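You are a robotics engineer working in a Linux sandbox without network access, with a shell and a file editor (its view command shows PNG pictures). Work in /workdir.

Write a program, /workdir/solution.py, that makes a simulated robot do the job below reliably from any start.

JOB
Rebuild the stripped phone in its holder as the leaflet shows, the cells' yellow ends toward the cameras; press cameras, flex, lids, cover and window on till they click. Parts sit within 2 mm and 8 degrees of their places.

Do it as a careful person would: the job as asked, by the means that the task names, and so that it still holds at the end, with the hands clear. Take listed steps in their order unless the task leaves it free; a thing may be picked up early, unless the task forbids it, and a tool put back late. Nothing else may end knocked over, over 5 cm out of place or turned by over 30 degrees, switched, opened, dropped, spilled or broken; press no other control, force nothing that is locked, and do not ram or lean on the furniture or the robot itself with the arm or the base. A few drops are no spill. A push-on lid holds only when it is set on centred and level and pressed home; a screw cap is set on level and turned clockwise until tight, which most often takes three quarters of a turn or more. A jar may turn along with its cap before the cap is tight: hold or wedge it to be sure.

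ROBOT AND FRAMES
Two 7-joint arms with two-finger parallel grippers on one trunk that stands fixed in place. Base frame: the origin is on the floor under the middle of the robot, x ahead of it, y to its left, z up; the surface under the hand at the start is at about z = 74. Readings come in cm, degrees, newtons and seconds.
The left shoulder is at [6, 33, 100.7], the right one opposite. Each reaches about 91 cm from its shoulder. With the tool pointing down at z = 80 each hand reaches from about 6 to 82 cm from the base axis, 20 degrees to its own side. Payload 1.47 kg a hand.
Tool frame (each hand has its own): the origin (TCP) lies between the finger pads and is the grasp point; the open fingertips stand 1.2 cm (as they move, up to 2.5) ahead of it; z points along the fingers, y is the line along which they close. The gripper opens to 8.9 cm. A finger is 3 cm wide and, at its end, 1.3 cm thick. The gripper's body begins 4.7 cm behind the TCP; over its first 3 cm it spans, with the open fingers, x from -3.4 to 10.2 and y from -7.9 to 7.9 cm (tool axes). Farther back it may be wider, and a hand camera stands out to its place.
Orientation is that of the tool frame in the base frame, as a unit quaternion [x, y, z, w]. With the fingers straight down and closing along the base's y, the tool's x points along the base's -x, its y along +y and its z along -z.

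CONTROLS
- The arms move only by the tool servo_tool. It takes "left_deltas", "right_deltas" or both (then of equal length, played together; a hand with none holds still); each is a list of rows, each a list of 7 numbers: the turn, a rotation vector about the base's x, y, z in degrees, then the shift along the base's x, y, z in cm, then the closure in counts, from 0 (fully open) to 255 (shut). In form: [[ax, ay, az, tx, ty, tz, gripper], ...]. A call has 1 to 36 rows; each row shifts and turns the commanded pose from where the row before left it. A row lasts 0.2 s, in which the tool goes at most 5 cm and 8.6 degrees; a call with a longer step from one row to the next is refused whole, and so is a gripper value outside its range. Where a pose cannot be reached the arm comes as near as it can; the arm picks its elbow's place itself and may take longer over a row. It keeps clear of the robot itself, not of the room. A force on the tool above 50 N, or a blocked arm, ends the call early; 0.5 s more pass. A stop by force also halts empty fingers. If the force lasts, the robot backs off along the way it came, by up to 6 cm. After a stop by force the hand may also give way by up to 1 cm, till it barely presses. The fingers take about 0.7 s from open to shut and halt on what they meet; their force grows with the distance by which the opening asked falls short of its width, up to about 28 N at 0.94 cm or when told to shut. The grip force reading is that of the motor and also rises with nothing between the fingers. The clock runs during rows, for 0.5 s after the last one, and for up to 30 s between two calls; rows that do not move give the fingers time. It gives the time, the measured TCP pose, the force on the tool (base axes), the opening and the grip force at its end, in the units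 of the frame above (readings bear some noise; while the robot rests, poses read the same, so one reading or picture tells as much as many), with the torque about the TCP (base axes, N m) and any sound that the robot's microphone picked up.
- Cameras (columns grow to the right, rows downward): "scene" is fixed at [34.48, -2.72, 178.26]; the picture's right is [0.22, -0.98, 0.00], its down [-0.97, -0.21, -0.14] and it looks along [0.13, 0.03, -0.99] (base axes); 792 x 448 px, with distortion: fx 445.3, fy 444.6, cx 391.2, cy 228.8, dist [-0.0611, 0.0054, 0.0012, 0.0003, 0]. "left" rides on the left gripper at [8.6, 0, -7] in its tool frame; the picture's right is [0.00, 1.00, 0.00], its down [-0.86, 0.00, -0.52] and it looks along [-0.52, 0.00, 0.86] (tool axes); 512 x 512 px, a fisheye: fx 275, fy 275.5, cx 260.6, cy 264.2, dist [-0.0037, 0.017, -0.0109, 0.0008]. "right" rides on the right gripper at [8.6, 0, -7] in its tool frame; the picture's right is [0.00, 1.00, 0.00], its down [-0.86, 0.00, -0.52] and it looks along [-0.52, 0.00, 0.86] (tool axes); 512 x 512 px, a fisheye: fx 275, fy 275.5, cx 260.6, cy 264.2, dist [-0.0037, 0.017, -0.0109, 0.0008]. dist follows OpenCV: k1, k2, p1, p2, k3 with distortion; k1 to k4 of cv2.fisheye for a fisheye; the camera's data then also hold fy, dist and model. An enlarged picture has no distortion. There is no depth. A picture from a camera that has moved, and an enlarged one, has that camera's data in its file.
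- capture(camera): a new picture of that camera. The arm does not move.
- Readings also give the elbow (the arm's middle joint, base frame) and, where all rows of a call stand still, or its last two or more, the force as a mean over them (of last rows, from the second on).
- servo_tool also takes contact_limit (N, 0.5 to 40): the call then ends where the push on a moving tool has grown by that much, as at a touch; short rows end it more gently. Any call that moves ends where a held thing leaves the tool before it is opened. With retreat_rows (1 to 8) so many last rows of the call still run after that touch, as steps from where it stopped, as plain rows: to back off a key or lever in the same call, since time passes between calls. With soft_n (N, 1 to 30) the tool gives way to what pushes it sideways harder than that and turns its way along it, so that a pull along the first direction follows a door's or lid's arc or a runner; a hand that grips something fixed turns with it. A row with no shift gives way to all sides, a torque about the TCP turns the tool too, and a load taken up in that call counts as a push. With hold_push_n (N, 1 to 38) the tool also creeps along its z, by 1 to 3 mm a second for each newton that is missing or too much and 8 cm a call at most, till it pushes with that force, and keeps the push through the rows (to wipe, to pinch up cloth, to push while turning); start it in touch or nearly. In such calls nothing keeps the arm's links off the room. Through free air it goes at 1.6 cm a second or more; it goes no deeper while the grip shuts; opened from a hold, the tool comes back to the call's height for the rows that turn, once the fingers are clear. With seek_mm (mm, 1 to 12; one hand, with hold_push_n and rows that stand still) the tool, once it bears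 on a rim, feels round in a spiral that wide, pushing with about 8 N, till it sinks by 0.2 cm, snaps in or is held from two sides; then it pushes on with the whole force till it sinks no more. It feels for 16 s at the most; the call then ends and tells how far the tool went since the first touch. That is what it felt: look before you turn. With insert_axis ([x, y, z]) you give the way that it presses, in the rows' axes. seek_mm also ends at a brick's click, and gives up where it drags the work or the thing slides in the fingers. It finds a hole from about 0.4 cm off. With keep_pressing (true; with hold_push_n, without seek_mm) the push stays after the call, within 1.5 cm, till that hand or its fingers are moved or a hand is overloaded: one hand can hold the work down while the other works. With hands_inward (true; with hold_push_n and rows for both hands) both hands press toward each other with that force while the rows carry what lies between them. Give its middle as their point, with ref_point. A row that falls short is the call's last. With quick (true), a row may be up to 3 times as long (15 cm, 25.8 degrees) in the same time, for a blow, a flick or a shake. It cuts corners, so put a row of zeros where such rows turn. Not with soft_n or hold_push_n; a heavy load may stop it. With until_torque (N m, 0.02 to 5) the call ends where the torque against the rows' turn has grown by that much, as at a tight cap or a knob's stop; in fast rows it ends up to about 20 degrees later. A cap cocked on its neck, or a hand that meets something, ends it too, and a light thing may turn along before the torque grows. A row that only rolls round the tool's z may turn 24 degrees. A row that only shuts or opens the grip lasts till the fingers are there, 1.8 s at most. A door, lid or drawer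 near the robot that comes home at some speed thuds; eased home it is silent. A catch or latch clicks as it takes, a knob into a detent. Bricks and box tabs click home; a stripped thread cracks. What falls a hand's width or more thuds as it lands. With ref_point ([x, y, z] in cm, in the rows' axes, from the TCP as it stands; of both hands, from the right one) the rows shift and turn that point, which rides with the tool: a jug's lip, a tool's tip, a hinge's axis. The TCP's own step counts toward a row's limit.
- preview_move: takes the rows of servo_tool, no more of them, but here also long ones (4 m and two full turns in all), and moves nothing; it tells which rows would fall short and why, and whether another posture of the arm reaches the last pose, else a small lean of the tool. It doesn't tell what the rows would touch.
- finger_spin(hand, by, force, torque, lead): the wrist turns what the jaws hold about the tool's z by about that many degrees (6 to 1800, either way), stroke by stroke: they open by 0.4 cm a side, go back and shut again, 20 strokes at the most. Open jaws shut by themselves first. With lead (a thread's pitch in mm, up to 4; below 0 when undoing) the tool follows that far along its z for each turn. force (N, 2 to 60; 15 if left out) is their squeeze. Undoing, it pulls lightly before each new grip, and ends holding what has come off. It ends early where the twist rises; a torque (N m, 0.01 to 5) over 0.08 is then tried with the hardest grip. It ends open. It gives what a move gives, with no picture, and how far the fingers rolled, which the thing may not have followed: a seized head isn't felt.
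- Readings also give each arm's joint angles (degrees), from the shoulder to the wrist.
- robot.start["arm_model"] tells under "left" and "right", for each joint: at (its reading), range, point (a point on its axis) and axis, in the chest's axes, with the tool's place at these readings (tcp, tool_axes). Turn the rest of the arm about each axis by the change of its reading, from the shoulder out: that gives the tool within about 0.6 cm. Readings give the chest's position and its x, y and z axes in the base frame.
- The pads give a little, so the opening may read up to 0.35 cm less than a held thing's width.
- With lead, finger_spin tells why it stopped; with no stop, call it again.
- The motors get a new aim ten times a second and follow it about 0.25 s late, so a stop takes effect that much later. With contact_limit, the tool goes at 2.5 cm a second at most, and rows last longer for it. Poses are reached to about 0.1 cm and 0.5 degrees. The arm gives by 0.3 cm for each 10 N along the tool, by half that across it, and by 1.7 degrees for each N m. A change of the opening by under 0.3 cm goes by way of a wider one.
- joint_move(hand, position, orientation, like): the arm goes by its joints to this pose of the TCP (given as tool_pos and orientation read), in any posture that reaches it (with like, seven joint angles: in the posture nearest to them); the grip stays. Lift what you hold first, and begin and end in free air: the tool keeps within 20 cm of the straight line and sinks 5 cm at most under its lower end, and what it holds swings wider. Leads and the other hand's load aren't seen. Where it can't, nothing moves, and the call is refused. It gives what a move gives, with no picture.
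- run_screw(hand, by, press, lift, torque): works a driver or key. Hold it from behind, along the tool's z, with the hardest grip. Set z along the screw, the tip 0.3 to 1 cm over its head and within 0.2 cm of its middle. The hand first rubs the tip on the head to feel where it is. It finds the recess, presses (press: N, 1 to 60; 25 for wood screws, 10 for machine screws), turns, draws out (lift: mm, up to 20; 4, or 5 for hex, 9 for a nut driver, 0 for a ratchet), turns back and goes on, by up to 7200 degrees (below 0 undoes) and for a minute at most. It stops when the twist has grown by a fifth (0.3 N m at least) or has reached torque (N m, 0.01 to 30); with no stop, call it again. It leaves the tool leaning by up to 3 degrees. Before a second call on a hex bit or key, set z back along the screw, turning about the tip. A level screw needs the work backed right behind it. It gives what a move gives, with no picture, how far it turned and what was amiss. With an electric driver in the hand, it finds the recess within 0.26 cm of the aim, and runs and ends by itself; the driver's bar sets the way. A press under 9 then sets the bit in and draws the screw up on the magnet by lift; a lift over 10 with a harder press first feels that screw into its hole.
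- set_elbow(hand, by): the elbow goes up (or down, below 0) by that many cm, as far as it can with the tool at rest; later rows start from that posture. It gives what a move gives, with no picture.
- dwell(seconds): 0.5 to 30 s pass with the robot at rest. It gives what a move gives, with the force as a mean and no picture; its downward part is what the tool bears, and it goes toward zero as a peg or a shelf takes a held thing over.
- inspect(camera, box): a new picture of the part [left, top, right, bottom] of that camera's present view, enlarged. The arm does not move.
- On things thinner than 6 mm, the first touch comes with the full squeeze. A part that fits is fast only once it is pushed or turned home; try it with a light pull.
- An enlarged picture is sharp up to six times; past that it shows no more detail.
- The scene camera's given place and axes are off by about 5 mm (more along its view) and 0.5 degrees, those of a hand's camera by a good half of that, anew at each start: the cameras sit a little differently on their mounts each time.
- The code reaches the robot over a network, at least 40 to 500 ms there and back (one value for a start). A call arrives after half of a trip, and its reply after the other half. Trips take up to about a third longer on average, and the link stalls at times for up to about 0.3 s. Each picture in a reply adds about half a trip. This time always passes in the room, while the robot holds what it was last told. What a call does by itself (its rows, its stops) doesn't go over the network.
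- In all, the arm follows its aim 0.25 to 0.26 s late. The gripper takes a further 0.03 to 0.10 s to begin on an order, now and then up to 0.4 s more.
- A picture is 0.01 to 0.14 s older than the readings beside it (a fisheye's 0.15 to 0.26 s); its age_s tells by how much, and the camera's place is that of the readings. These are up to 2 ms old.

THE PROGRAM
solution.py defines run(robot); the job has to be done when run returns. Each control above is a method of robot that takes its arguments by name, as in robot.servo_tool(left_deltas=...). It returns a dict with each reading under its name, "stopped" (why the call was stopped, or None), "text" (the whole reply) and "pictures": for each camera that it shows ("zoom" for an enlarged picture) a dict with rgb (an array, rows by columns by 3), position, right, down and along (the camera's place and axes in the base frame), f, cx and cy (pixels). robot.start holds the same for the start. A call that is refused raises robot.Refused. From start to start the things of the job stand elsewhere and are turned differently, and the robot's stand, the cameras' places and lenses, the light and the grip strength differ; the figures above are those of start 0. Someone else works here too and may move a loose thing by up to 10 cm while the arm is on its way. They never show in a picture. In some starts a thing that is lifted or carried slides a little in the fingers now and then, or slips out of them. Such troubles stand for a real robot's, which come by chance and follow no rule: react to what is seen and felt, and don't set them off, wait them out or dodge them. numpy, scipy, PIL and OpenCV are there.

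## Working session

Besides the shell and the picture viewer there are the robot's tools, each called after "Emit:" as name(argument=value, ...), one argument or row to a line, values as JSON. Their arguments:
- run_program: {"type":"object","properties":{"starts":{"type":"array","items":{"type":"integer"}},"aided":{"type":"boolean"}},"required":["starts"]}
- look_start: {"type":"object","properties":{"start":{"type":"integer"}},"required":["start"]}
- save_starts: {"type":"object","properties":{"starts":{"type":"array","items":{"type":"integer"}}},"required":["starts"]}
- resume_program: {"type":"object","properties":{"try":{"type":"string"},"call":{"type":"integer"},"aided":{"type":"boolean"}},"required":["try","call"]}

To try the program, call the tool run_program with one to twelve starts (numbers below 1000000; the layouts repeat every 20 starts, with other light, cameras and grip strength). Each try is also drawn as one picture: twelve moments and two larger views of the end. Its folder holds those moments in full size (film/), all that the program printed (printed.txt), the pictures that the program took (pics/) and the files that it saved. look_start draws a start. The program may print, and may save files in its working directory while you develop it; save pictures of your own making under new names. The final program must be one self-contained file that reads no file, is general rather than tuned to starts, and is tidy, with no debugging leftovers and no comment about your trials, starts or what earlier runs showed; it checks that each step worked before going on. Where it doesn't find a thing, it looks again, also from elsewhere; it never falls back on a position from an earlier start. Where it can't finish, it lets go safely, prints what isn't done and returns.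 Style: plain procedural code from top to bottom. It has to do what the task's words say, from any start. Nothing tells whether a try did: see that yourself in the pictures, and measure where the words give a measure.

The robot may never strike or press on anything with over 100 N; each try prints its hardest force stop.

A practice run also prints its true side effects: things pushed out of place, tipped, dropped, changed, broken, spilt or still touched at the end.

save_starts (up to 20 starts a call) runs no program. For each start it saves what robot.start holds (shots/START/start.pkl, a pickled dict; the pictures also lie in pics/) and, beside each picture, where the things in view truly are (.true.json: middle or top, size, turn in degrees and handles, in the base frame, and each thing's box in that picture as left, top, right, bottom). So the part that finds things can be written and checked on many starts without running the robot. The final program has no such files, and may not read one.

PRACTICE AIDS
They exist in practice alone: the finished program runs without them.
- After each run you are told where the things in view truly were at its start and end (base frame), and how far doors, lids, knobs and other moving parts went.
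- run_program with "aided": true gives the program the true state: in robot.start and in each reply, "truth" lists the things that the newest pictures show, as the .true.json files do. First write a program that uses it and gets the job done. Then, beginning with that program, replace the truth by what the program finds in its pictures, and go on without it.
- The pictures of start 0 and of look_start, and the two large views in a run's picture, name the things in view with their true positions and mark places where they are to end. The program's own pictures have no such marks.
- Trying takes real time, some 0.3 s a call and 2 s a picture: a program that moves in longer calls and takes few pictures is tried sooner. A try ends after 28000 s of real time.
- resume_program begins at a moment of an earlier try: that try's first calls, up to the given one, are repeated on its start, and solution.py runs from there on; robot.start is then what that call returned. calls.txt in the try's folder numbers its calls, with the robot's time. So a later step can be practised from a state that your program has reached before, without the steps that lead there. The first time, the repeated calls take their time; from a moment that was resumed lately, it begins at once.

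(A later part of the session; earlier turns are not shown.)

```bash
cd /workdir; cat src/g_look.py
```

```text
# ---------------------------------------------------------------------------------------------
# Looking about
# ---------------------------------------------------------------------------------------------
# The job is a dict: robot, hands, the busy hand, the holder's pose, the seats that are filled,
# and the loose things seen so far, each a dict of name, pose and score.

OVERVIEW_BOX, SURVEY_BOX, FINGERS_BOX = (130, 40, 390, 300), (150, 4, 370, 224), (112, 140, 412, 440)
FINE = np.array([0.15, 0.1, 0.06, 0.04, 0.03])


def finger_edges():
    """The outline of the open fingers as the hand's camera sees it, in the hand's frame."""
    lines = [((1.4, 4.417, 1.9), (1.4, 4.417, -0.8), (1, -1, 0), 14), ((1, 4.445, -1.058), (-1, 4.445, -1.058), (0, -1, -1), 12),
             ((-1.5, 4.85, -1.036), (-1.5, 5.15, -1.036), (-1, 0, -1), 6), ((-1.5, 5.2, 0.2), (-1.5, 5.2, -0.9), (-1, 1, 0), 10)]
    rows = []
    for side in (1, -1):
        for *vectors, count in lines:
            start, end, out = np.array(vectors, float) * (1, side, 1)
            rows += [[point, unit(end - start), unit(out), unit(CAMERA[:3, 3]), NONE, unit(np.ones(3))]
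                     for point in np.linspace(start, end, count)]
    return np.array(rows)


def table_level(job):
    return job["holder"][2, 3] - FLOOR_HEIGHT


def seat_pose(job, seat):
    return job["holder"] @ pose_at(SEATS[seat][1])


def middle_of(thing):
    return apply(thing["pose"], UP * MODELS[thing["name"]]["height"] / 2)


def phone_solids(job, grow=0.0):
    return [solid for seat in job["filled"] for solid in solids_of(SHAPES[SEATS[seat][0]], seat_pose(job, seat), grow)]


def balance(hand, views):
    """Set the camera's gain so that the table, which fills most of the views, has its usual colour."""
    gain = (TABLE_COLOUR / np.median([np.median(view["rgb"][::4, ::4], (0, 1)) for view in views], 0)).astype(np.float32)
    hand["gain"] = hand["gain"] * gain
    for view in views:
        view["rgb"] *= gain


def holder_in(view, z, low, high):
    """The holder's pose in the view and the share of its edges that show there."""
    model = MODELS["holder"]
    rough = [match for plan in busy_plans(view, z, low, high) for match in rough_poses(plan, "holder", count=2)]
    fits = [fit([view], model["edges"], model["blocks"], pose @ pose_at(NONE, yaw), (1, 1, 1, 0.5, 0.5, 10), (0.5, 0.3, 0.2, 0.1))
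            for _, pose in sorted(rough, key=lambda match: -match[0])[:3] for yaw in (0, 180)]
    return max(fits, key=lambda found: found[1], default=(None, 0.0))


def find_holder(job, hand):
    """Look down from high up, from one place after another, till the holder shows."""
    for x, y in ((44, 7), (56, 7), (44, 22), (56, 20), (44, -8)):
        swing(job, hand, pose_at((x, y * hand["side"], 104), 180))
        job["busy"] = hand
        view = picture_of(job, hand, OVERVIEW_BOX)
        balance(hand, [view])
        pose, share = holder_in(view, 74 + FLOOR_HEIGHT, np.array([15, -50]), np.array([85, 50]))
        if share > 0.7:
            return pose_at(pose[:3, 3], yaw_of(pose))
    raise RuntimeError("the holder was not found")


def calibrate(job, hand):
    """Measure how the camera sits on the hand: its tilt from the level phone, its place from the
    fingers. Gives the holder's pose as this hand sees it."""
    model, fingers = MODELS["holder"], finger_edges()
    walls = np.concatenate([FLOOR_EDGES, *WALLS.values()])
    mounts, seen = [], []
    for yaw in (45, 135, -135, -45, 90, 180, 0, -90):
        pose = pose_at(job["holder"][:3, 3] + UP * 7.4, hand["side"] * yaw) @ pose_at((5, 0, 0))
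        if len(mounts) == 2 or not within_reach(job, hand, pose) or travel(job, hand, pose):
            continue
        move(job, hand, width=OPENING)
        view = picture_of(job, hand, OVERVIEW_BOX)
        holder, _ = holder_in(view, job["holder"][2, 3], job["holder"][:2, 3] - 12, job["holder"][:2, 3] + 12)
        if holder is None:
            continue
        holder, share = fit([view], walls, model["blocks"], holder, (1, 1, 1, 1, 1, 3), (0.08, 0.05, 0.04, 0.03))
        level = turn(np.degrees(np.cross(holder[:3, 2], UP)))
        camera = inverse(view["hand"]) @ pose_at(view["pose"][:3, 3], axes=level @ view["pose"][:3, :3])
        own = dict(picture_of(job, hand, FINGERS_BOX), pose=camera, fingers=[])
        off, fingers_share = fit([own], fingers, [], np.eye(4), (0.5, 0.5, 0.5, 0.08, 0.08, 0.4), (1.0, 0.6, 0.3, 0.15, 0.08, 0.04, 0.03))
        if min(share, fingers_share) > 0.7:
            mounts.append(inverse(off) @ camera)
            seen.append((view["hand"], inverse(view["pose"]) @ holder))
    if not mounts:
        raise RuntimeError(f"the {hand['name']} camera could not be calibrated")
    hand["mount"] = mean_pose(mounts)
    return [pose @ hand["mount"] @ holder for pose, holder in seen]


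def mean_pose(poses):
    axes = Rotation.from_matrix([pose[:3, :3] for pose in poses]).mean().as_matrix()
    return pose_at(np.mean([pose[:3, 3] for pose in poses], 0), axes=axes)


def survey_poses(job):
    """A hand and a pose for each view of a grid that covers the table round the holder."""
    middle, chosen = job["holder"][:3, 3], []
    for row, y in enumerate((-34, -18, -2, 14, 28)):
        for x in (16, 2, -12)[::1 - 2 * (row % 2)]:
            poses = [pose_at(middle + (x, y, 17.4), yaw) @ pose_at((8.6, 0, 0)) for yaw in (0, 90, 180, 270)]
            poses.sort(key=lambda pose: np.linalg.norm(pose[:2, 3] - middle[:2] + (3, 0)))
            hands = sorted(job["hands"], key=lambda hand: -hand["side"] * (middle[1] + y))
            chosen += [(hand, pose) for hand in hands for pose in poses if within_reach(job, hand, pose)][:1]
    return chosen


def wanted(job):
    """The names of the parts that are not in the phone yet, as often as they occur."""
    return [name for seat, (name, _) in SEATS.items() if seat not in job["filled"]]


def stands_on_table(job, view, thing):
    """Toward the leaflet, a part has table round it and a drawing has not."""
    middle, radius = middle_of(thing), MODELS[thing["name"]]["radius"]
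    if middle[0] < job["holder"][0, 3] + 19:
        return True
    ring = middle + (radius + 0.8) * turn(np.arange(0, 360, 15)[:, None] * UP)[:, 0]
    colours = colour_index(sample(view["rgb"], project(view, ring)[0][None]))
    return LIKENESS[list(COLOURS).index("table"), colours].mean() > 90


def things_in(job, view):
    """Whatever looks like one of the wanted parts in a view from the survey's height."""
    middle, table = job["holder"][:3, 3], table_level(job)
    plans = list(busy_plans(view, table + 0.5, middle[:2] - (22, 46), middle[:2] + (29, 42)))
    things = []
    for name in {*wanted(job), "rest"}:
        model = MODELS[name]
        rough = [match for plan in plans for match in rough_poses(plan, name, count=2)]
        for merit, pose in sorted(rough, key=lambda match: -match[0])[:3]:
            pose, share = fit([view], model["edges"], model["blocks"], pose, (1, 1, 0.3, 2, 2, 20), FINE[:3] * max(1, model["size"] / 2.5))
            thing = dict(name=name, pose=pose, score=share * np.sqrt(merit * colour_match(view, model, pose)))
            x, y, _ = np.abs(apply(inverse(job["holder"]), middle_of(thing)))
            if (x < 8.2 and y < 3.8) or (x < 0.8 and y < 7.2):
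                thing["score"] *= 0.5
            if thing["score"] > 0.15 and stands_on_table(job, view, thing):
                things.append(thing)
    return things


def remember(job, things):
    """Add sightings to what is known, best first, each thing once."""
    kept = []
    for thing in sorted(job["loose"] + things, key=lambda thing: -thing["score"]):
        if not any(other["name"] == thing["name"] and covers(other, middle_of(thing), 0.3) for other in kept):
            kept.append(thing)
    job["loose"] = kept


def covers(thing, point, margin=0.0):
    """Whether the thing lies over or under the point."""
    flat = pose_at(middle_of(thing), yaw_of(thing["pose"]))
    return depth_in(SHAPES[thing["name"]][0], apply(inverse(flat), point)) > -margin


def believed(job):
    """The sightings that best account for the parts: no more of a kind than there are, and none
    that is only a poorer reading of another."""
    left, chosen = wanted(job) + ["rest"], []
    for second_round in (False, True):
        for thing in job["loose"]:
            shared = any(covers(other, middle_of(thing)) for other in chosen)
            if thing["name"] in left and not any(other is thing for other in chosen) and (second_round or not shared):
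                left.remove(thing["name"])
                chosen.append(thing)
    return chosen


def forget(job, thing):
    job["loose"] = [other for other in job["loose"] if other is not thing]


def survey(job):
    """Look over the whole table, first with the busy hand and then with the other."""
    poses = survey_poses(job)
    for hand in sorted(job["hands"], key=lambda hand: hand is not job["busy"]):
        own = [pose for chosen, pose in poses if chosen is hand][::-hand["side"]]
        views = [picture_of(job, hand, SURVEY_BOX) for pose in own[::-1] if not travel(job, hand, pose)]
        if views:
            balance(hand, views)
        for view in views:
            remember(job, things_in(job, view))


def track(views, name, pose, doubt, reaches=FINE):
    """Fit a part's edges from a near guess."""
    return fit(views, MODELS[name]["edges"], SHAPES[name], pose, doubt, reaches)


def recognise(views, name, pose, doubt, reaches):
    """Fit a part from a near guess, and score the fit by its colours too."""
    pose, share = track(views, name, pose, doubt, reaches)
    return pose, share * min(1.0, 2.5 * np.mean([colour_match(view, MODELS[name], pose) for view in views]))


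def lying_flat(job, view, thing):
    """The best fit of the thing as lying flat on the table near where it was seen."""
    name, table = thing["name"], table_level(job)
    model = MODELS[name]
    plan = plan_round(view, np.r_[middle_of(thing)[:2], table + model["height"]], model["radius"] + 1.5)
    fits = [recognise([view], name, pose, (1, 1, 0.12, 0.4, 0.4, 20), FINE * max(1, model["size"] / 2.5))
            for _, pose in rough_poses(plan, name, count=2)]
    return max(fits, key=lambda found: found[1], default=(thing["pose"], 0.0))


def lying_anyhow(views, thing, guess):
    """The best fit of the thing at any height and tilt, from views of different sides."""
    name = thing["name"]
    model = MODELS[name]
    reaches, doubt = FINE * max(1, model["size"] / 2.5), (1, 1, 1, 15, 15, 20)
    tilts = (0, 18, 35, 50) if model["radius"] < 2.5 else (0, 12)
    fits = [recognise(views, name, guess, doubt, (0.3, *reaches))]
    for view in views:
        plan = plan_round(view, middle_of(thing) + UP * 0.4, model["radius"] + 1.5)
        for _, pose in rough_poses(plan, name, tilts, count=2):
            pose, _ = track([view], name, pose, doubt, reaches[:3])
            sight = unit(view["pose"][:3, 3] - pose[:3, 3])
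            starts = [shifted(pose, sight * along) for along in np.arange(-1.2, 1.3, 0.3)]
            pose = max(starts, key=lambda start: track(views, name, start, np.full(6, 0.01), (0.15,))[1])
            fits.append(recognise(views, name, pose, doubt, (0.25, *reaches)))
    return max(fits, key=lambda found: found[1])


def is_flat(job, pose):
    return abs(pose[2, 3] - table_level(job)) < 0.25 and tilt_of(pose) < 2.5


def viewpoints(job, hand, point):
    """Poses at the travel height from which the hand's camera sees the point past open fingers."""
    level = np.r_[point[:2], travel_height(job)]
    poses = [pose_at(level, yaw_of(hand["aim"]) + yaw) @ pose_at((ahead, 0, 0))
             for ahead in (0, 8, -5) for yaw in (0, 90, -90, 45, -45, 135, -135, 180)]
    return [pose for pose in poses if within_reach(job, hand, pose)]


def second_view(job, hand, first, point, radius):
    """A view of the point from another side than the first, as a list; empty if there is none."""
    for pose in viewpoints(job, hand, point):
        if np.linalg.norm(apply(pose, CAMERA[:3, 3]) - first["pose"][:3, 3]) > 7 and not travel(job, hand, pose):
            return [look_at(job, hand, point, radius)]
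    return []


def measure(job, hand, thing):
    """Measure the thing from where the hand is, and from a second side unless it plainly lies
    flat on the table. Gives whether it is there; if not, it is forgotten."""
    if hand["asked"] < OPENING:
        move(job, hand, width=OPENING)
    radius = 1.15 * MODELS[thing["name"]]["radius"] + 1.5
    view = look_at(job, hand, middle_of(thing), radius)
    pose, score = lying_flat(job, view, thing)
    if score < 0.78 or not is_flat(job, pose) or crowded(job, thing):
        pose, score = lying_anyhow([view] + second_view(job, hand, view, middle_of(thing), radius), thing, pose)
    if score < 0.45:
        forget(job, thing)
        return False
    flat = is_flat(job, pose)
    thing.update(pose=pose_at(np.r_[pose[:2, 3], table_level(job)], yaw_of(pose)) if flat else pose, flat=flat, score=1 + score)
    remember(job, [])
    return True


def footprint(thing, margin):
    """Points round the thing's outline as seen from above, at a margin from it."""
    _, _, length, width, radius = SHAPES[thing["name"]][0][:5]
    points = [point for point, _ in outline(length + 2 * margin, width + 2 * margin, radius + margin, 0.3)]
    return apply(pose_at(middle_of(thing), yaw_of(thing["pose"])), points)


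def obstacles(job, but=None):
    solids = solids_of(SHAPES["holder"] + FIXTURES, job["holder"]) + phone_solids(job)
    for thing in believed(job):
        if thing is not but:
            solids += solids_of(SHAPES[thing["name"]], thing["pose"], 0.05)
    return solids


def crowded(job, thing):
    """Whether the thing is so near another that one may lie on the other."""
    points = np.r_[footprint(thing, 0.3), [middle_of(thing)]]
    return top_under(points, obstacles(job, thing), 0.0) > 0


def sight_phone(job, view, solids):
    """The phone's pose in a close view, from its holder, its empty pockets and its parts."""
    edges = [HOLDER_EDGES] + [walls for seat, walls in WALLS.items() if seat not in job["filled"]]
    for seat in job["filled"]:
        placed = moved_edges(MODELS[SEATS[seat][0]]["edges"], pose_at(SEATS[seat][1]))
        edges.append(placed[placed[:, 0, 2] > 0.4])
    solids = phone_solids(job, -0.02) + solids
    return fit([view], np.concatenate(edges), SHAPES["holder"], job["holder"], (0.1, 0.1, 0.07, 0.08, 0.08, 0.08), (0.22, *FINE), solids)
```

```bash
cd /workdir; cat src/h_handle.py src/i_place.py src/j_run.py
```

```text
# ---------------------------------------------------------------------------------------------
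# Gripping
# ---------------------------------------------------------------------------------------------

SLACK = 0.5             # by which the fingers are wider than a part as they come down over it
SQUEEZE = 0.45          # by which they are asked to be narrower, for about 11 N
LEAST_DEPTH = 0.33      # the pads begin 0.2 above the fingertips


def grips_on(job, name, pose, solids, slack):
    """The ways to take a part at the pose by its highest block. Each has a point between the
    fingertips, level with the block's top, and the room for the fingers below that point."""
    blocks = sorted((block for block in SHAPES[name] if block[6] > block[5]), key=lambda block: block[6])
    x, y, length, width, _, _, top, _ = blocks[-1]
    solids = solids + solids_of(blocks[:-1], pose)
    grips = []
    for yaw in range(0, 360, 15 if period_of(name) == 1 else 90):
        span, across = (length, width) if yaw % 180 == 0 else (width, length)
        if across > 6:
            continue
        axes = pose[:3, :3] @ turn(UP * yaw)
        slant = np.arcsin(abs(axes[2, 1]))
        centred = pose_at(apply(pose, (x, y, top)), np.degrees(np.arctan2(-axes[0, 1], axes[1, 1])))
        spare = 1.0 if period_of(name) == 1 else min(abs(FINGER_WIDTH - span) / 2 + 0.2, 1.0)
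        outer = np.linspace(across / 2 + 0.05, (across + slack) / 2 + FINGER_THICKNESS, 7)
        prints = grid(np.linspace(-0.5, 0.5, 17) * (FINGER_WIDTH + 0.25), np.r_[outer, -outer])
        for offset in np.linspace(-spare, spare, 9):
            point = centred @ pose_at((offset, 0, 0))
            room = point[2, 3] - top_under(apply(point, prints), solids, table_level(job))
            grips.append(dict(yaw=yaw, offset=offset, point=point, width=across, room=room, slant=slant, lean=0,
                              need=LEAST_DEPTH + across / 2 * np.sin(slant)))
    return grips


def leaned(grip, lean):
    """The grip with the hand leaning about the line along which it closes."""
    return dict(grip, point=grip["point"] @ pose_at(NONE, axes=turn((0, lean, 0))), lean=lean)


def hand_at(grip, depth):
    """The hand's pose when its tips reach the depth below the grip's point."""
    corner = np.sin(np.radians(abs(grip["lean"]))) * FINGER_WIDTH / 2
    return shifted(grip["point"] @ pose_at(UP * tip_drop(grip["width"])), UP * (corner - depth))


def above(job, pose):
    return at_height(pose, travel_height(job))


def strain(job, hand, pose):
    """A small cost for a stretched arm, a wrung wrist and a change of hands; infinite if the
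    hand cannot come down on the pose."""
    if not (within_reach(job, hand, pose) and within_reach(job, hand, above(job, pose))):
        return np.inf
    out = np.linalg.norm(pose[:2, 3] - SHOULDER[:2] * (1, hand["side"]))
    roll = posture(hand, pose)[6]
    return 0.004 * max(out - 55, 0) + 0.0003 * abs(roll) + 0.03 * (hand is not job["busy"])


def cheapest(plans):
    return min((plan for plan in plans if plan["cost"] < np.inf), key=lambda plan: plan["cost"], default=None)


def plan_fitting(job, thing, seat):
    """The best hand and grip for taking a part that lies flat straight to its seat, or None."""
    name, solids = thing["name"], obstacles(job, thing)
    takes = [grip for grip in grips_on(job, name, thing["pose"], solids, SLACK) if grip["room"] > LEAST_DEPTH]
    puts = grips_on(job, name, seat_pose(job, seat), solids, 0.3)
    plans = []
    for hand in job["hands"]:
        own = [[(grip, strain(job, hand, hand_at(grip, 0.4))) for grip in grips] for grips in (takes, puts)]
        for take, take_cost in own[0]:
            for put, put_cost in own[1]:
                if abs(take["offset"] - put["offset"]) < 1e-6 and (take["yaw"] - put["yaw"]) % period_of(name) == 0:
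                    depth = min(take["room"], float(np.clip(put["room"] - 0.05, 0.45, 0.6)))
                    gap = max(depth - put["room"], 0)
                    camera = np.linalg.norm(apply(put["point"], CAMERA[:3, 3])[:2] - job["holder"][:2, 3])
                    cost = gap + max(0.4 - depth, 0) + 0.08 * abs(take["offset"]) + 0.004 * camera + take_cost + put_cost
                    plans.append(dict(cost=cost, hand=hand, take=take, put=put, depth=depth, gap=gap))
    return cheapest(plans)


def plan_taking(job, thing):
    """The best hand and grip for only lifting the part, or None. To reach far the hand may lean."""
    plans = []
    for upright in grips_on(job, thing["name"], thing["pose"], obstacles(job, thing), SLACK):
        depth = min(upright["room"], max(min(MODELS[thing["name"]]["height"] + 0.05, 0.6), upright["need"] + 0.25))
        cost = 3 * max(upright["need"] + 0.07 - depth, 0) + upright["slant"] + 0.08 * abs(upright["offset"])
        for hand in job["hands"]:
            for lean in (0, 4, -4, 8, -8, 12, -12):
                grip = leaned(upright, lean)
                effort = strain(job, hand, hand_at(grip, depth))
                if effort < np.inf:
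                    plans.append(dict(cost=cost + effort + 0.03 * abs(lean), hand=hand, take=grip, depth=max(depth, grip["need"])))
                    break
    return cheapest(plans)


def holding(hand):
    return width_of(hand) > hand["asked"] + SQUEEZE / 3


def take(job, thing, plan):
    """Grip the thing as planned and lift it. Gives its pose in the hand's frame, or None."""
    hand, grip, name, depth = plan["hand"], plan["take"], thing["name"], plan["depth"]
    radius = MODELS[name]["radius"] + 0.9
    goal = hand_at(grip, depth)
    if (np.abs(above(job, goal) - hand["aim"]).max() > 0.3 or hand is not job["busy"]) and travel(job, hand, above(job, goal)):
        return None
    move(job, hand, above(job, goal), grip["width"] + SLACK + 0.3 * (not thing["flat"]), rest=0)
    move(job, hand, shifted(goal, UP * (depth + 0.5 + 2 * grip["slant"])), step=0.5, contact_limit=5)

    # Centre the fingers on the part as it lies now.
    view = look_at(job, hand, middle_of(thing), radius)
    doubt = (0.3, 0.3, 0.05, 0.2, 0.2, 3) if thing["flat"] else (0.3, 0.3, 0.1, 1, 1, 2)
    pose, share = track([view], name, thing["pose"], doubt, (0.3, *FINE))
    if share < 0.45:
        return None
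    miss = (pose @ inverse(thing["pose"]) @ goal - view["hand"])[:3, 3]
    twist = wrap(yaw_of(pose) - yaw_of(thing["pose"])) * (period_of(name) > 1)
    goal = pose_at(hand["aim"][:3, 3] + miss, axes=turn(UP * twist) @ hand["aim"][:3, :3])
    move(job, hand, at_height(goal, hand["aim"][2, 3]), rest=0)

    # Take the depth from a touch on what the part lies on, where the fingers have room for that.
    spare, push = grip["room"] - depth, {}
    if thing["flat"] and spare < 0.4:
        move(job, hand, shifted(goal, -UP * (spare + 0.3)), step=0.1, contact_limit=2)
        if spare > 0.12:
            move(job, hand, shifted(hand["aim"], UP * spare), rest=0)
        else:
            depth, push = grip["room"], dict(wait=4, hold_push_n=1.5)
    else:
        move(job, hand, goal, step=0.1, contact_limit=2)
    move(job, hand, width=grip["width"] * np.cos(grip["slant"]) - SQUEEZE, rest=3, **push)
    if not holding(hand) or width_of(hand) > grip["width"] + 0.25 + grip["slant"]:
        return None

    move(job, hand, shifted(hand["aim"], UP * 1.2), step=0.4)
    held = inverse(hand_at(grip, depth - 0.02)) @ thing["pose"]
    if thing["flat"]:
        view = look_at(job, hand, apply(hand["aim"] @ held, UP * 0.3), radius)
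        pose, share = track([view], name, view["hand"] @ held, (0.2, 0.2, 0.04, 1, 1, 1.5), (0.25, *FINE))
        held = inverse(view["hand"]) @ pose if share > 0.45 else None
    return held if holding(hand) else None


def let_go(job, hand):
    """Open the fingers a little and lift them clear."""
    move(job, hand, width=max(width_of(hand) + 0.4, hand["asked"]), rest=2)
    move(job, hand, shifted(hand["aim"], UP * 1.0), step=0.5, rest=0)
    rise(job, hand)


def free_places(job, hand, thing, held):
    """Poses of the hand that would lay the held thing on bare table, the roomiest and nearest first."""
    solids, middle = obstacles(job, thing), job["holder"][:3, 3]
    _, _, length, width = SHAPES[thing["name"]][0][:4]
    flat = pose_at(apply(held, NONE), yaw_of(held))
    for margin in (3.0, 2.0, 0.8):
        area = grid(np.arange(-length / 2 - margin, length / 2 + margin + 0.2, 0.4), np.arange(-width / 2 - margin, width / 2 + margin + 0.2, 0.4))
        plans = []
        for spot in middle + grid(np.arange(-13, 10, 2), np.arange(-28, 29, 2)):
            for yaw in (0, 90, 180, 270):
                pose = pose_at(np.r_[spot[:2], table_level(job) - held[2, 3]], yaw)
                far = np.linalg.norm(spot[:2] - SHOULDER[:2] * (1, -1))
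                cost = strain(job, hand, pose) + 0.003 * np.linalg.norm(spot - hand["aim"][:3, 3]) + 0.05 * max(far - 62, 0)
                plans.append((cost, pose))
        for cost, pose in sorted(plans, key=lambda plan: plan[0]):
            points = apply(pose @ flat, area)
            if cost < 0.5 and points[:, 0].min() > middle[0] - 19 and top_under(points, solids, 0.0) == 0:
                yield pose


def lay_down(job, hand, thing, held):
    """Lay the held thing on a free place."""
    pose = next(free_places(job, hand, thing, held), at_height(hand["aim"], table_level(job) - held[2, 3]))
    if not travel(job, hand, above(job, pose)) or holding(hand):
        move(job, hand, at_height(hand["aim"], pose[2, 3] + 2.0), step=1.0, rest=0, contact_limit=4)
        move(job, hand, at_height(hand["aim"], pose[2, 3] - 1.0), step=0.15, contact_limit=2)
    lying = hand["aim"] @ held
    let_go(job, hand)
    forget(job, thing)
    job["loose"].insert(0, dict(name=thing["name"], pose=pose_at(np.r_[lying[:2, 3], table_level(job)], yaw_of(lying)), score=0.95))


def clear_sightings(job, thing):
    """Forget a part that has been taken up, and the poorer readings of it."""
    job["loose"] = [other for other in job["loose"] if other is not thing and (other["score"] > 0.5 or not covers(thing, middle_of(other), 0.5))]


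def set_aside(job, thing):
    """Take the thing from wherever it lies, and lay it flat where there is room round it."""
    plan = plan_taking(job, thing)
    held = take(job, thing, plan) if plan else None
    if held is not None:
        clear_sightings(job, thing)
        lay_down(job, plan["hand"], thing, held)
    elif plan:
        thing.pop("flat")
        let_go(job, plan["hand"])


# ---------------------------------------------------------------------------------------------
# Fitting a part
# ---------------------------------------------------------------------------------------------

def sight_held(job, hand, name, held):
    """From one view of both, the held part's pose in the phone's frame, how far it has slid in
    the fingers, and how well the view bears that out."""
    model = MODELS[name]
    view = look_at(job, hand, apply(hand["aim"] @ held, UP * 0.2), model["radius"] + 2.2)
    pose, score = track([view], name, view["hand"] @ held, (0.1, 0.1, 0.03, 1, 1, 1))
    phone, share = sight_phone(job, view, solids_of(model["blocks"], pose, 0.06))
    return inverse(phone) @ pose, np.linalg.norm((pose - view["hand"] @ held)[:3, 3]), min(score, share)


def clearance(job, seat, plan):
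    """How high over its seat the part can be moved about without touching anything."""
    thing = dict(name=SEATS[seat][0], pose=seat_pose(job, seat))
    points = np.r_[footprint(thing, 0.2), footprint(thing, 0.0) / 2 + middle_of(thing) / 2]
    return max(top_under(points, obstacles(job), 0.0) - thing["pose"][2, 3], plan["gap"]) + 0.22


def line_up(job, hand, seat, target, held):
    """Bring the held part to a pose in the phone's frame. Gives whether it is still well held."""
    name = SEATS[seat][0]
    for attempt in range(8):
        seen, slid, score = sight_held(job, hand, name, held)
        if slid > 0.15 or score < 0.4 or not holding(hand):
            return False
        miss = job["holder"][:3, :3] @ (target - seen)[:3, 3]
        twist = wrap(yaw_of(target) - yaw_of(seen)) * (period_of(name) > 1)
        if np.abs(miss[:2]).max() + np.radians(abs(twist)) * MODELS[name]["radius"] / 2 < 0.045 + 0.008 * attempt:
            break
        lean = turn(np.r_[0.2 * np.cos(2.4 * attempt), 0.2 * np.sin(2.4 * attempt), 0])
        part = apply(hand["aim"] @ held, NONE)
        axes = lean @ turn(UP * (yaw_of(hand["aim"]) + twist))
        move(job, hand, pose_at(part + miss * (0.85, 0.85, 0.5) - axes @ held[:3, 3], axes=axes))
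    return True


def put_in(job, seat, plan, held):
    """Carry the held part to its seat, line it up and set it down. Gives whether that was done."""
    hand, name = plan["hand"], SEATS[seat][0]
    yaw = plan["put"]["yaw"] + (yaw_of(held) if period_of(name) == 1 else -plan["take"]["yaw"])
    clear = clearance(job, seat, plan)
    target = pose_at(np.add(SEATS[seat][1], UP * clear), yaw)
    goal = job["holder"] @ target @ inverse(held)
    goal = pose_at(goal[:3, 3], yaw_of(goal))
    if travel(job, hand, above(job, goal)) or move(job, hand, goal, step=0.5, contact_limit=4)["stopped"] and not holding(hand):
        return False
    if not line_up(job, hand, seat, target, held):
        return False
    set_down(job, seat, hand, clear, held)
    let_go(job, hand)
    return True


def set_down(job, seat, hand, clear, held):
    move(job, hand, shifted(hand["aim"], -UP * (clear + 0.3)), step=0.08, contact_limit=3)


def sight_seated(job, hand, seat):
    """The part's pose in the frame of its seat, from a slanting view and a steep one, and how
    well they bear that out."""
    name, place = SEATS[seat][0], seat_pose(job, seat)
    model = MODELS[name]
    rise(job, hand, OPENING)
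    views = [look_at(job, hand, place[:3, 3], model["radius"] + 2.2)]
    views += second_view(job, hand, views[0], place[:3, 3], model["radius"] + 2.2)
    for view in views:
        back = job["holder"] @ inverse(sight_phone(job, view, solids_of(model["blocks"], place, 0.25))[0])
        view["pose"] = back @ view["pose"]
    edges = model["edges"][model["edges"][:, 0, 2] > 0.3]
    fits = [fit(views, edges, model["blocks"], place @ pose_at(UP * up, yaw), (0.3, 0.3, 0.3, 5, 5, 5), (0.3, *FINE), phone_solids(job, -0.02))
            for up in (0, 0.3) for yaw in range(0, 360, max(period_of(name), 180))[:1 + (name in ("usb board", "main board") and False)]]
    pose, share = max(fits, key=lambda found: found[1])
    return inverse(place) @ pose, share


def press_pose(job, seat, along):
    """A hand and its pose for pressing on the part with shut fingertips, at a place along its
    length, so that they miss its neighbours as far as may be."""
    name = SEATS[seat][0]
    x, y, _, _, _, _, top, _ = max(SHAPES[name], key=lambda block: block[6])
    spot = seat_pose(job, seat) @ pose_at((x + along, y, top))
    prints = grid(np.linspace(-1.65, 1.65, 12), np.linspace(-1.35, 1.35, 10))
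    solids, plans = phone_solids(job), []
    for hand in job["hands"]:
        for yaw in (0, 90, 180, 270):
            for offset in grid((0, -0.5, 0.5, -1, 1), (0, -0.6, 0.6)):
                tips = spot @ pose_at(NONE, yaw) @ pose_at(offset)
                room = tips[2, 3] - top_under(apply(tips, prints), solids, 0.0)
                pose = shifted(tips, UP * tip_drop(0))
                plans.append(dict(cost=max(0.15 - room, 0) * 4 + 0.05 * np.linalg.norm(offset) + strain(job, hand, pose), hand=hand, pose=pose))
    best = cheapest(plans)
    return best["hand"], best["pose"]


def press(job, seat, along, force):
    hand, pose = press_pose(job, seat, along)
    if travel(job, hand, above(job, pose)):
        return
    move(job, hand, width=0, rest=0)
    move(job, hand, shifted(pose, UP * 1.2), step=0.5, rest=0, contact_limit=force)
    move(job, hand, shifted(pose, -UP * (0.5 + force / 30)), step=0.1, contact_limit=force)
    rise(job, hand)


def settle(job, seat, clicks):
    """Press the part home where the job asks for it or it stands proud. Gives whether it sits."""
    name = SEATS[seat][0]
    off, share = sight_seated(job, job["busy"], seat)
    for along, force in ((0, 10), (0, 25), (1, 20), (-1, 20)):
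        sits = share > 0.6 and np.hypot(*off[:2, 3]) < 0.12 and off[2, 3] < 0.1 and tilt_of(off) < 4
        if sits and (seat not in CLICKING or job["clicks"] > clicks):
            return True
        press(job, seat, along * SHAPES[name][0][2] * 0.35, force)
        off, share = sight_seated(job, job["busy"], seat)
    return False


# ---------------------------------------------------------------------------------------------
# The job
# ---------------------------------------------------------------------------------------------

def look_closely(job, thing, seat=None):
    """Measure the thing from over its likely grip, or else from near by. Gives whether it is there."""
    plan = (seat and plan_fitting(job, thing, seat)) or plan_taking(job, thing)
    choices = [(hand, pose) for hand in job["hands"] for pose in viewpoints(job, hand, middle_of(thing))]
    if plan:
        choices.insert(0, (plan["hand"], above(job, hand_at(plan["take"], 0.4))))
    for hand, pose in choices:
        if not travel(job, hand, pose):
            return measure(job, hand, thing)
    forget(job, thing)
    return False


def confirm(job, seat, least):
    """The best sighting of the seat's part that a close look bears out, or None."""
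    while True:
        thing = next((thing for thing in believed(job) if thing["name"] == SEATS[seat][0] and thing["score"] > least), None)
        if thing is None or look_closely(job, thing, seat):
            return thing
        job["missed"] = middle_of(thing)


def glance(job, hand, pose):
    if not travel(job, hand, pose):
        remember(job, things_in(job, picture_of(job, hand, SURVEY_BOX)))


def views_by_distance(job, point):
    def distance(choice):
        return np.linalg.norm(apply(choice[1], CAMERA[:3, 3])[:2] - point[:2]) + 6 * (choice[0] is not job["busy"])

    return sorted(survey_poses(job), key=distance)


def spread_out(job):
    """Lay aside every part that leans or lies on something, the highest first, and look at what
    was under it."""
    for _ in range(12):
        for thing in believed(job):
            if thing["name"] != "rest" and "flat" not in thing and (thing["score"] < 0.5 or crowded(job, thing)):
                look_closely(job, thing)
        raised = [thing for thing in believed(job) if not thing.get("flat", True)]
        if not raised:
            return
        thing = max(raised, key=lambda thing: middle_of(thing)[2])
        place = middle_of(thing)
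        for other in believed(job):
            if other is not thing and np.linalg.norm(middle_of(other) - place) < MODELS[thing["name"]]["radius"] + 4:
                other.pop("flat", None)
        set_aside(job, thing)
        glance(job, *views_by_distance(job, place)[0])


def locate(job, seat):
    """Find the seat's part: where it was seen, else from one view after another, else under the cover."""
    thing = confirm(job, seat, 0.3)
    for hand, pose in views_by_distance(job, job["missed"]):
        if thing is None:
            glance(job, hand, pose)
            thing = confirm(job, seat, 0.3)
    thing = thing or confirm(job, seat, 0.15)
    cover = None if thing or "cover" not in wanted(job) else confirm(job, "cover", 0.4)
    if cover:
        place = middle_of(cover)
        set_aside(job, cover)
        glance(job, *views_by_distance(job, place)[0])
    return thing


def install(job, seat):
    """Fetch the seat's part and fit it. Gives whether it sits."""
    for _ in range(6):
        thing = locate(job, seat)
        if thing is None:
            continue
        plan = plan_fitting(job, thing, seat) if thing["flat"] else None
        if plan is None:
            set_aside(job, thing)
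            continue
        hand, clicks = plan["hand"], job["clicks"]
        held = take(job, thing, plan)
        if held is None:
            let_go(job, hand)
            continue
        clear_sightings(job, thing)
        if put_in(job, seat, plan, held):
            say("SETTLED", seat, settle(job, seat, clicks))
            return True
        job["missed"] = hand["aim"][:3, 3]
        if holding(hand):
            lay_down(job, hand, thing, held)
    return False


def run(robot):
    right, left = new_hand(robot.start, "right"), new_hand(robot.start, "left")
    job = dict(robot=robot, hands=[right, left], busy=None, holder=None, filled=[], loose=[], clicks=0)
    park(job, left)
    job["holder"] = find_holder(job, right)
    seen = calibrate(job, right)
    park(job, right)
    find_holder(job, left)
    holder = mean_pose(seen + calibrate(job, left))
    job.update(holder=pose_at(holder[:3, 3], yaw_of(holder)), missed=holder[:3, 3])
    survey(job)
    spread_out(job)
    for seat in SEATS:
        if not install(job, seat):
            print("Not done:", seat)
            break
        job["filled"].append(seat)
    park(job, job["busy"])
```

```bash
cd /workdir; cat tape.py traces.py exp1.py rp.py dev.py
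```

```text
# ======== development only: logging, tracing, replay ========
import pickle as _pk, time as _tm, os as _os, glob as _gl, json as _js, sys as _sy
np.set_printoptions(precision=2, suppress=True, linewidth=220)
_OUT = []
def say(*a):
    _OUT.append(' '.join(str(x) for x in a))
def P(p):
    return None if p is None else '%s y%.1f t%.1f' % (p[:3, 3].round(2), yaw_of(p), tilt_of(p))
class EndOfTape(Exception): pass
class Tape:
    def __init__(s, robot, old=None, upto=None):
        s.robot, s.log, s.old = robot, [], None
        if old:
            D = _pk.load(open(old + '/tape.pkl', 'rb')); s.old = D['log'][:upto]; s.start = D['start']
        else:
            s.start = robot.start
        s.Refused = robot.Refused if robot else ValueError
    def __getattr__(s, name):
        def call(**kw):
            n = len(s.log)
            if s.old is not None and n < len(s.old):
                e = s.old[n]
                if e['name'] != name: raise EndOfTape('diverged at %d: %s for %s' % (n, name, e['name']))
                s.log.append(e); r = dict(e['r'])
                if 'refused' in r: raise s.Refused(r['refused'])
                r['pictures'] = {k: dict(p, rgb=cv2.imdecode(p['rgb'], 1)) for k, p in r['pictures'].items()}
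            else:
                if s.robot is None: raise EndOfTape('end')
                try: r = getattr(s.robot, name)(**kw)
                except s.Refused as x:
                    s.log.append(dict(name=name, kw=kw, r=dict(refused=str(x)))); say('   REFUSED', str(x)[:200]); raise
                keep = dict(r, pictures={k: dict(p, rgb=cv2.imencode('.jpg' if _JPG else '.png', p['rgb'], [cv2.IMWRITE_JPEG_QUALITY, 98])[1]) for k, p in r.get('pictures', {}).items()})
                s.log.append(dict(name=name, kw=kw, r=keep))
            extra = [l for l in r['text'].split('\n') if not l.startswith(('t:', 'left_', 'right_', 'chest')) and 'joints allow a turn' not in l and ' so far: ' not in l]
            extra = [l.replace('the force on the tool changed by as much as was asked; the commanded pose now lies on the row\'s line, as far along as the tool got', 'TOUCH').replace(' (right hand)', '').replace(' (left hand)', '') for l in extra]
            if extra and name != 'inspect' and extra[-1].split(': ')[-1] != 'TOUCH' or 'heard' in r['text']: say('   #%d' % (n + 1), name, ' | '.join(extra)[:260])
            if 't' in r: s.last = r
            return r
        return call
_JPG = False
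def trace(name, show):
    f = globals()[name]
    def g(*a, **k):
        r = f(*a, **k)
        try: say('#%d %s' % (len(_T.log), name), show(r, *a))
        except Exception as x: say(name, 'trace error', repr(x))
        return r
    globals()[name] = g
def main(robot, old=None, upto=None):
    global _T
    _T = Tape(robot, old, upto); t0 = _tm.process_time()
    try: _run(_T)
    except EndOfTape as x: say('END', x)
    except Exception:
        import traceback; say(traceback.format_exc()); print(traceback.format_exc()[-600:])
    say('cpu %.0f calls %d t %.0f' % (_tm.process_time() - t0, len(_T.log), _T.last['t']))
    if robot is not None:
        st = dict(_T.start, pictures={k: dict(p, rgb=p['rgb'] if k != 'scene' else None) for k, p in _T.start['pictures'].items()})
        _pk.dump(dict(log=_T.log, start=st), open('tape.pkl', 'wb')); open('trace.txt', 'w').write('\n'.join(_OUT) + '\n'); print(_OUT[-1])
_run = run
RESUME = None
def run(robot):
    main(robot, *(RESUME or ()))
def TH(t): return '%s %.2f %s' % (t['name'], t['score'], middle_of(t)[:2].round(1))
def PL(r): return r and '%s take %d put %s off %.2f w %.1f room %.2f/%.2f depth %.2f gap %.2f lean %d slant %.0f' % (r['hand']['name'], r['take']['yaw'], r.get('put', {}).get('yaw'), r['take']['offset'], r['take']['width'], r['take']['room'], r.get('put', {}).get('room', 0), r['depth'], r.get('gap', 0), r['take']['lean'], np.degrees(r['take']['slant']))
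trace('calibrate', lambda r, job, hand: '%s %s %s | %s' % (hand['name'], (hand['mount'] - CAMERA)[:3, 3], turn_of(hand['mount'] @ inverse(CAMERA)), [P(p) for p in r]))
trace('survey', lambda r, job: '; '.join(TH(t) for t in believed(job)))
trace('glance', lambda r, job, hand, pose: P(pose))
trace('lying_flat', lambda r, job, view, thing: '%s -> %s %.2f' % (TH(thing), P(r[0]), r[1]))
trace('lying_anyhow', lambda r, views, thing, g: '%s %d views -> %s %.2f' % (thing['name'], len(views), P(r[0]), r[1]))
trace('take', lambda r, job, thing, plan: '%s %s => %s w %.2f' % (thing['name'], PL(plan), P(r), _T.last[plan['hand']['name'] + '_width']) + ('' if r is None else ' depth %.2f' % (r[2, 3] + MODELS[thing['name']]['height'] + tip_drop(plan['take']['width']))))
trace('lay_down', lambda r, job, hand, thing, held: TH(job['loose'][0]))
trace('sight_held', lambda r, job, hand, name, held: '%s slid %.2f %.2f' % (P(shifted(r[0], -min((np.array(v[1]) for v in SEATS.values() if v[0] == name), key=lambda p: np.linalg.norm(p - r[0][:3, 3])))), r[1], r[2]))
trace('sight_seated', lambda r, job, hand, seat: '%s %s %.2f' % (seat, P(r[0]), r[1]))
trace('press', lambda r, job, seat, along, force: '%s %.1f %d clicks %d' % (seat, along, force, job['clicks']))
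_sd = set_down
def set_down(job, seat, hand, clear, held):
    _sd(job, seat, hand, clear, held)
    say('  set down:'); sight_held(job, hand, SEATS[seat][0], held)
# replay a run with hooks:  exec(open('rp.py').read()); rp(dir, own=True, hooks=...)
import sys,os
def rp(d,own=True,upto=None,setup=None):
    G={}
    exec(compile(open(d+'/solution.py' if own else '/workdir/solution.py').read(),'solution.py','exec'),G)
    G['VIEWS']=[]
    f=G['picture_of']
    def pic(job,hand,box):
        v=f(job,hand,box); G['JOB']=job; G['VIEWS'].append((len(G['_T'].log),dict(v,rgb=v['rgb'].clip(0,255).astype('u1'),aim=hand['aim'].copy(),name=hand['name'],filled=list(job['filled'])))); return v
    G['picture_of']=pic
    if setup: setup(G)
    G['main'](None,d,upto)
    G['V']={n:v for n,v in G['VIEWS']}
    return G
import glob,pickle,os
for f in sorted(glob.glob('/workdir/src/*.py')): exec(compile(open(f).read(),f,'exec'))
np.set_printoptions(precision=3,suppress=True,linewidth=220)
NAME={'battery cell':'cell','vibration motor':'motor','flex bridge':'flex','copper shield lid':'copper lid','teal back cover':'cover','camera window':'window'}
def short(n): return NAME.get(n,n)
def rawview(e,tab=None):
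    p=e['pic']; R=np.stack([p['right'],p['down'],p['along']],1); U,_,V=np.linalg.svd(R); R=U@V
    h=e['hand']; T=pose_at(e['r'][h+'_tool_pos'],axes=R@CAMR.T)
    C=(np.array(p['position'])+apply(T,[8.6,0,-7]))/2
    rgb=p['rgb'].astype('f4')
    if tab is not None: rgb=rgb*(TABLE_COLOUR/tab).astype('f4')
    return dict(rgb=rgb,pose=pose_at(C,axes=R),f=p['f'],centre=np.array([p['cx'],p['cy']]))
CAMR=np.array([[0,-.8557,-.5175],[1,0,0],[0,-.5175,.8557]])
def draw(view,items,rot=True):
    im=np.clip(view['rgb'],0,255).astype('u1')[...,::-1].copy()
    for edges,blocks,pose,col,*so in items:
        sh=visible_edges(view,edges,pose,blocks,so[0] if so else ())
        for u in project(view,apply(pose,sh[:,0]))[0]: cv2.circle(im,(int(u[0]*16),int(u[1]*16)),20,col,-1,cv2.LINE_AA,4)
    return im[::-1,::-1].copy() if rot else im
def sheet(ims,size=340,out='tmp/m.png',labels=None,n=None):
    ims=[cv2.resize(i,(size,size),interpolation=cv2.INTER_AREA) for i in ims]
    for i,l in zip(ims,labels or []): cv2.putText(i,l,(3,14),0,.45,(0,255,255),1)
    n=n or min(len(ims),1700//size)
    while len(ims)%n: ims.append(ims[0]*0)
    cv2.imwrite(out,np.vstack([np.hstack(ims[i:i+n]) for i in range(0,len(ims),n)]))
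def load(pat='runs/01[34]*/log.pkl'):
    for f in sorted(glob.glob(pat)):
        D=pickle.load(open(f,'rb')); D['name']=f.split('/')[1][9:]
        D['tab']={h:np.median([np.median(e['pic']['rgb'].reshape(-1,3),0) for e in D['log'] if e['hand']==h and e['tag']=='survey'],0) for h in('left','right')}
        yield D
exec(open('/workdir/gba.py').read())
```

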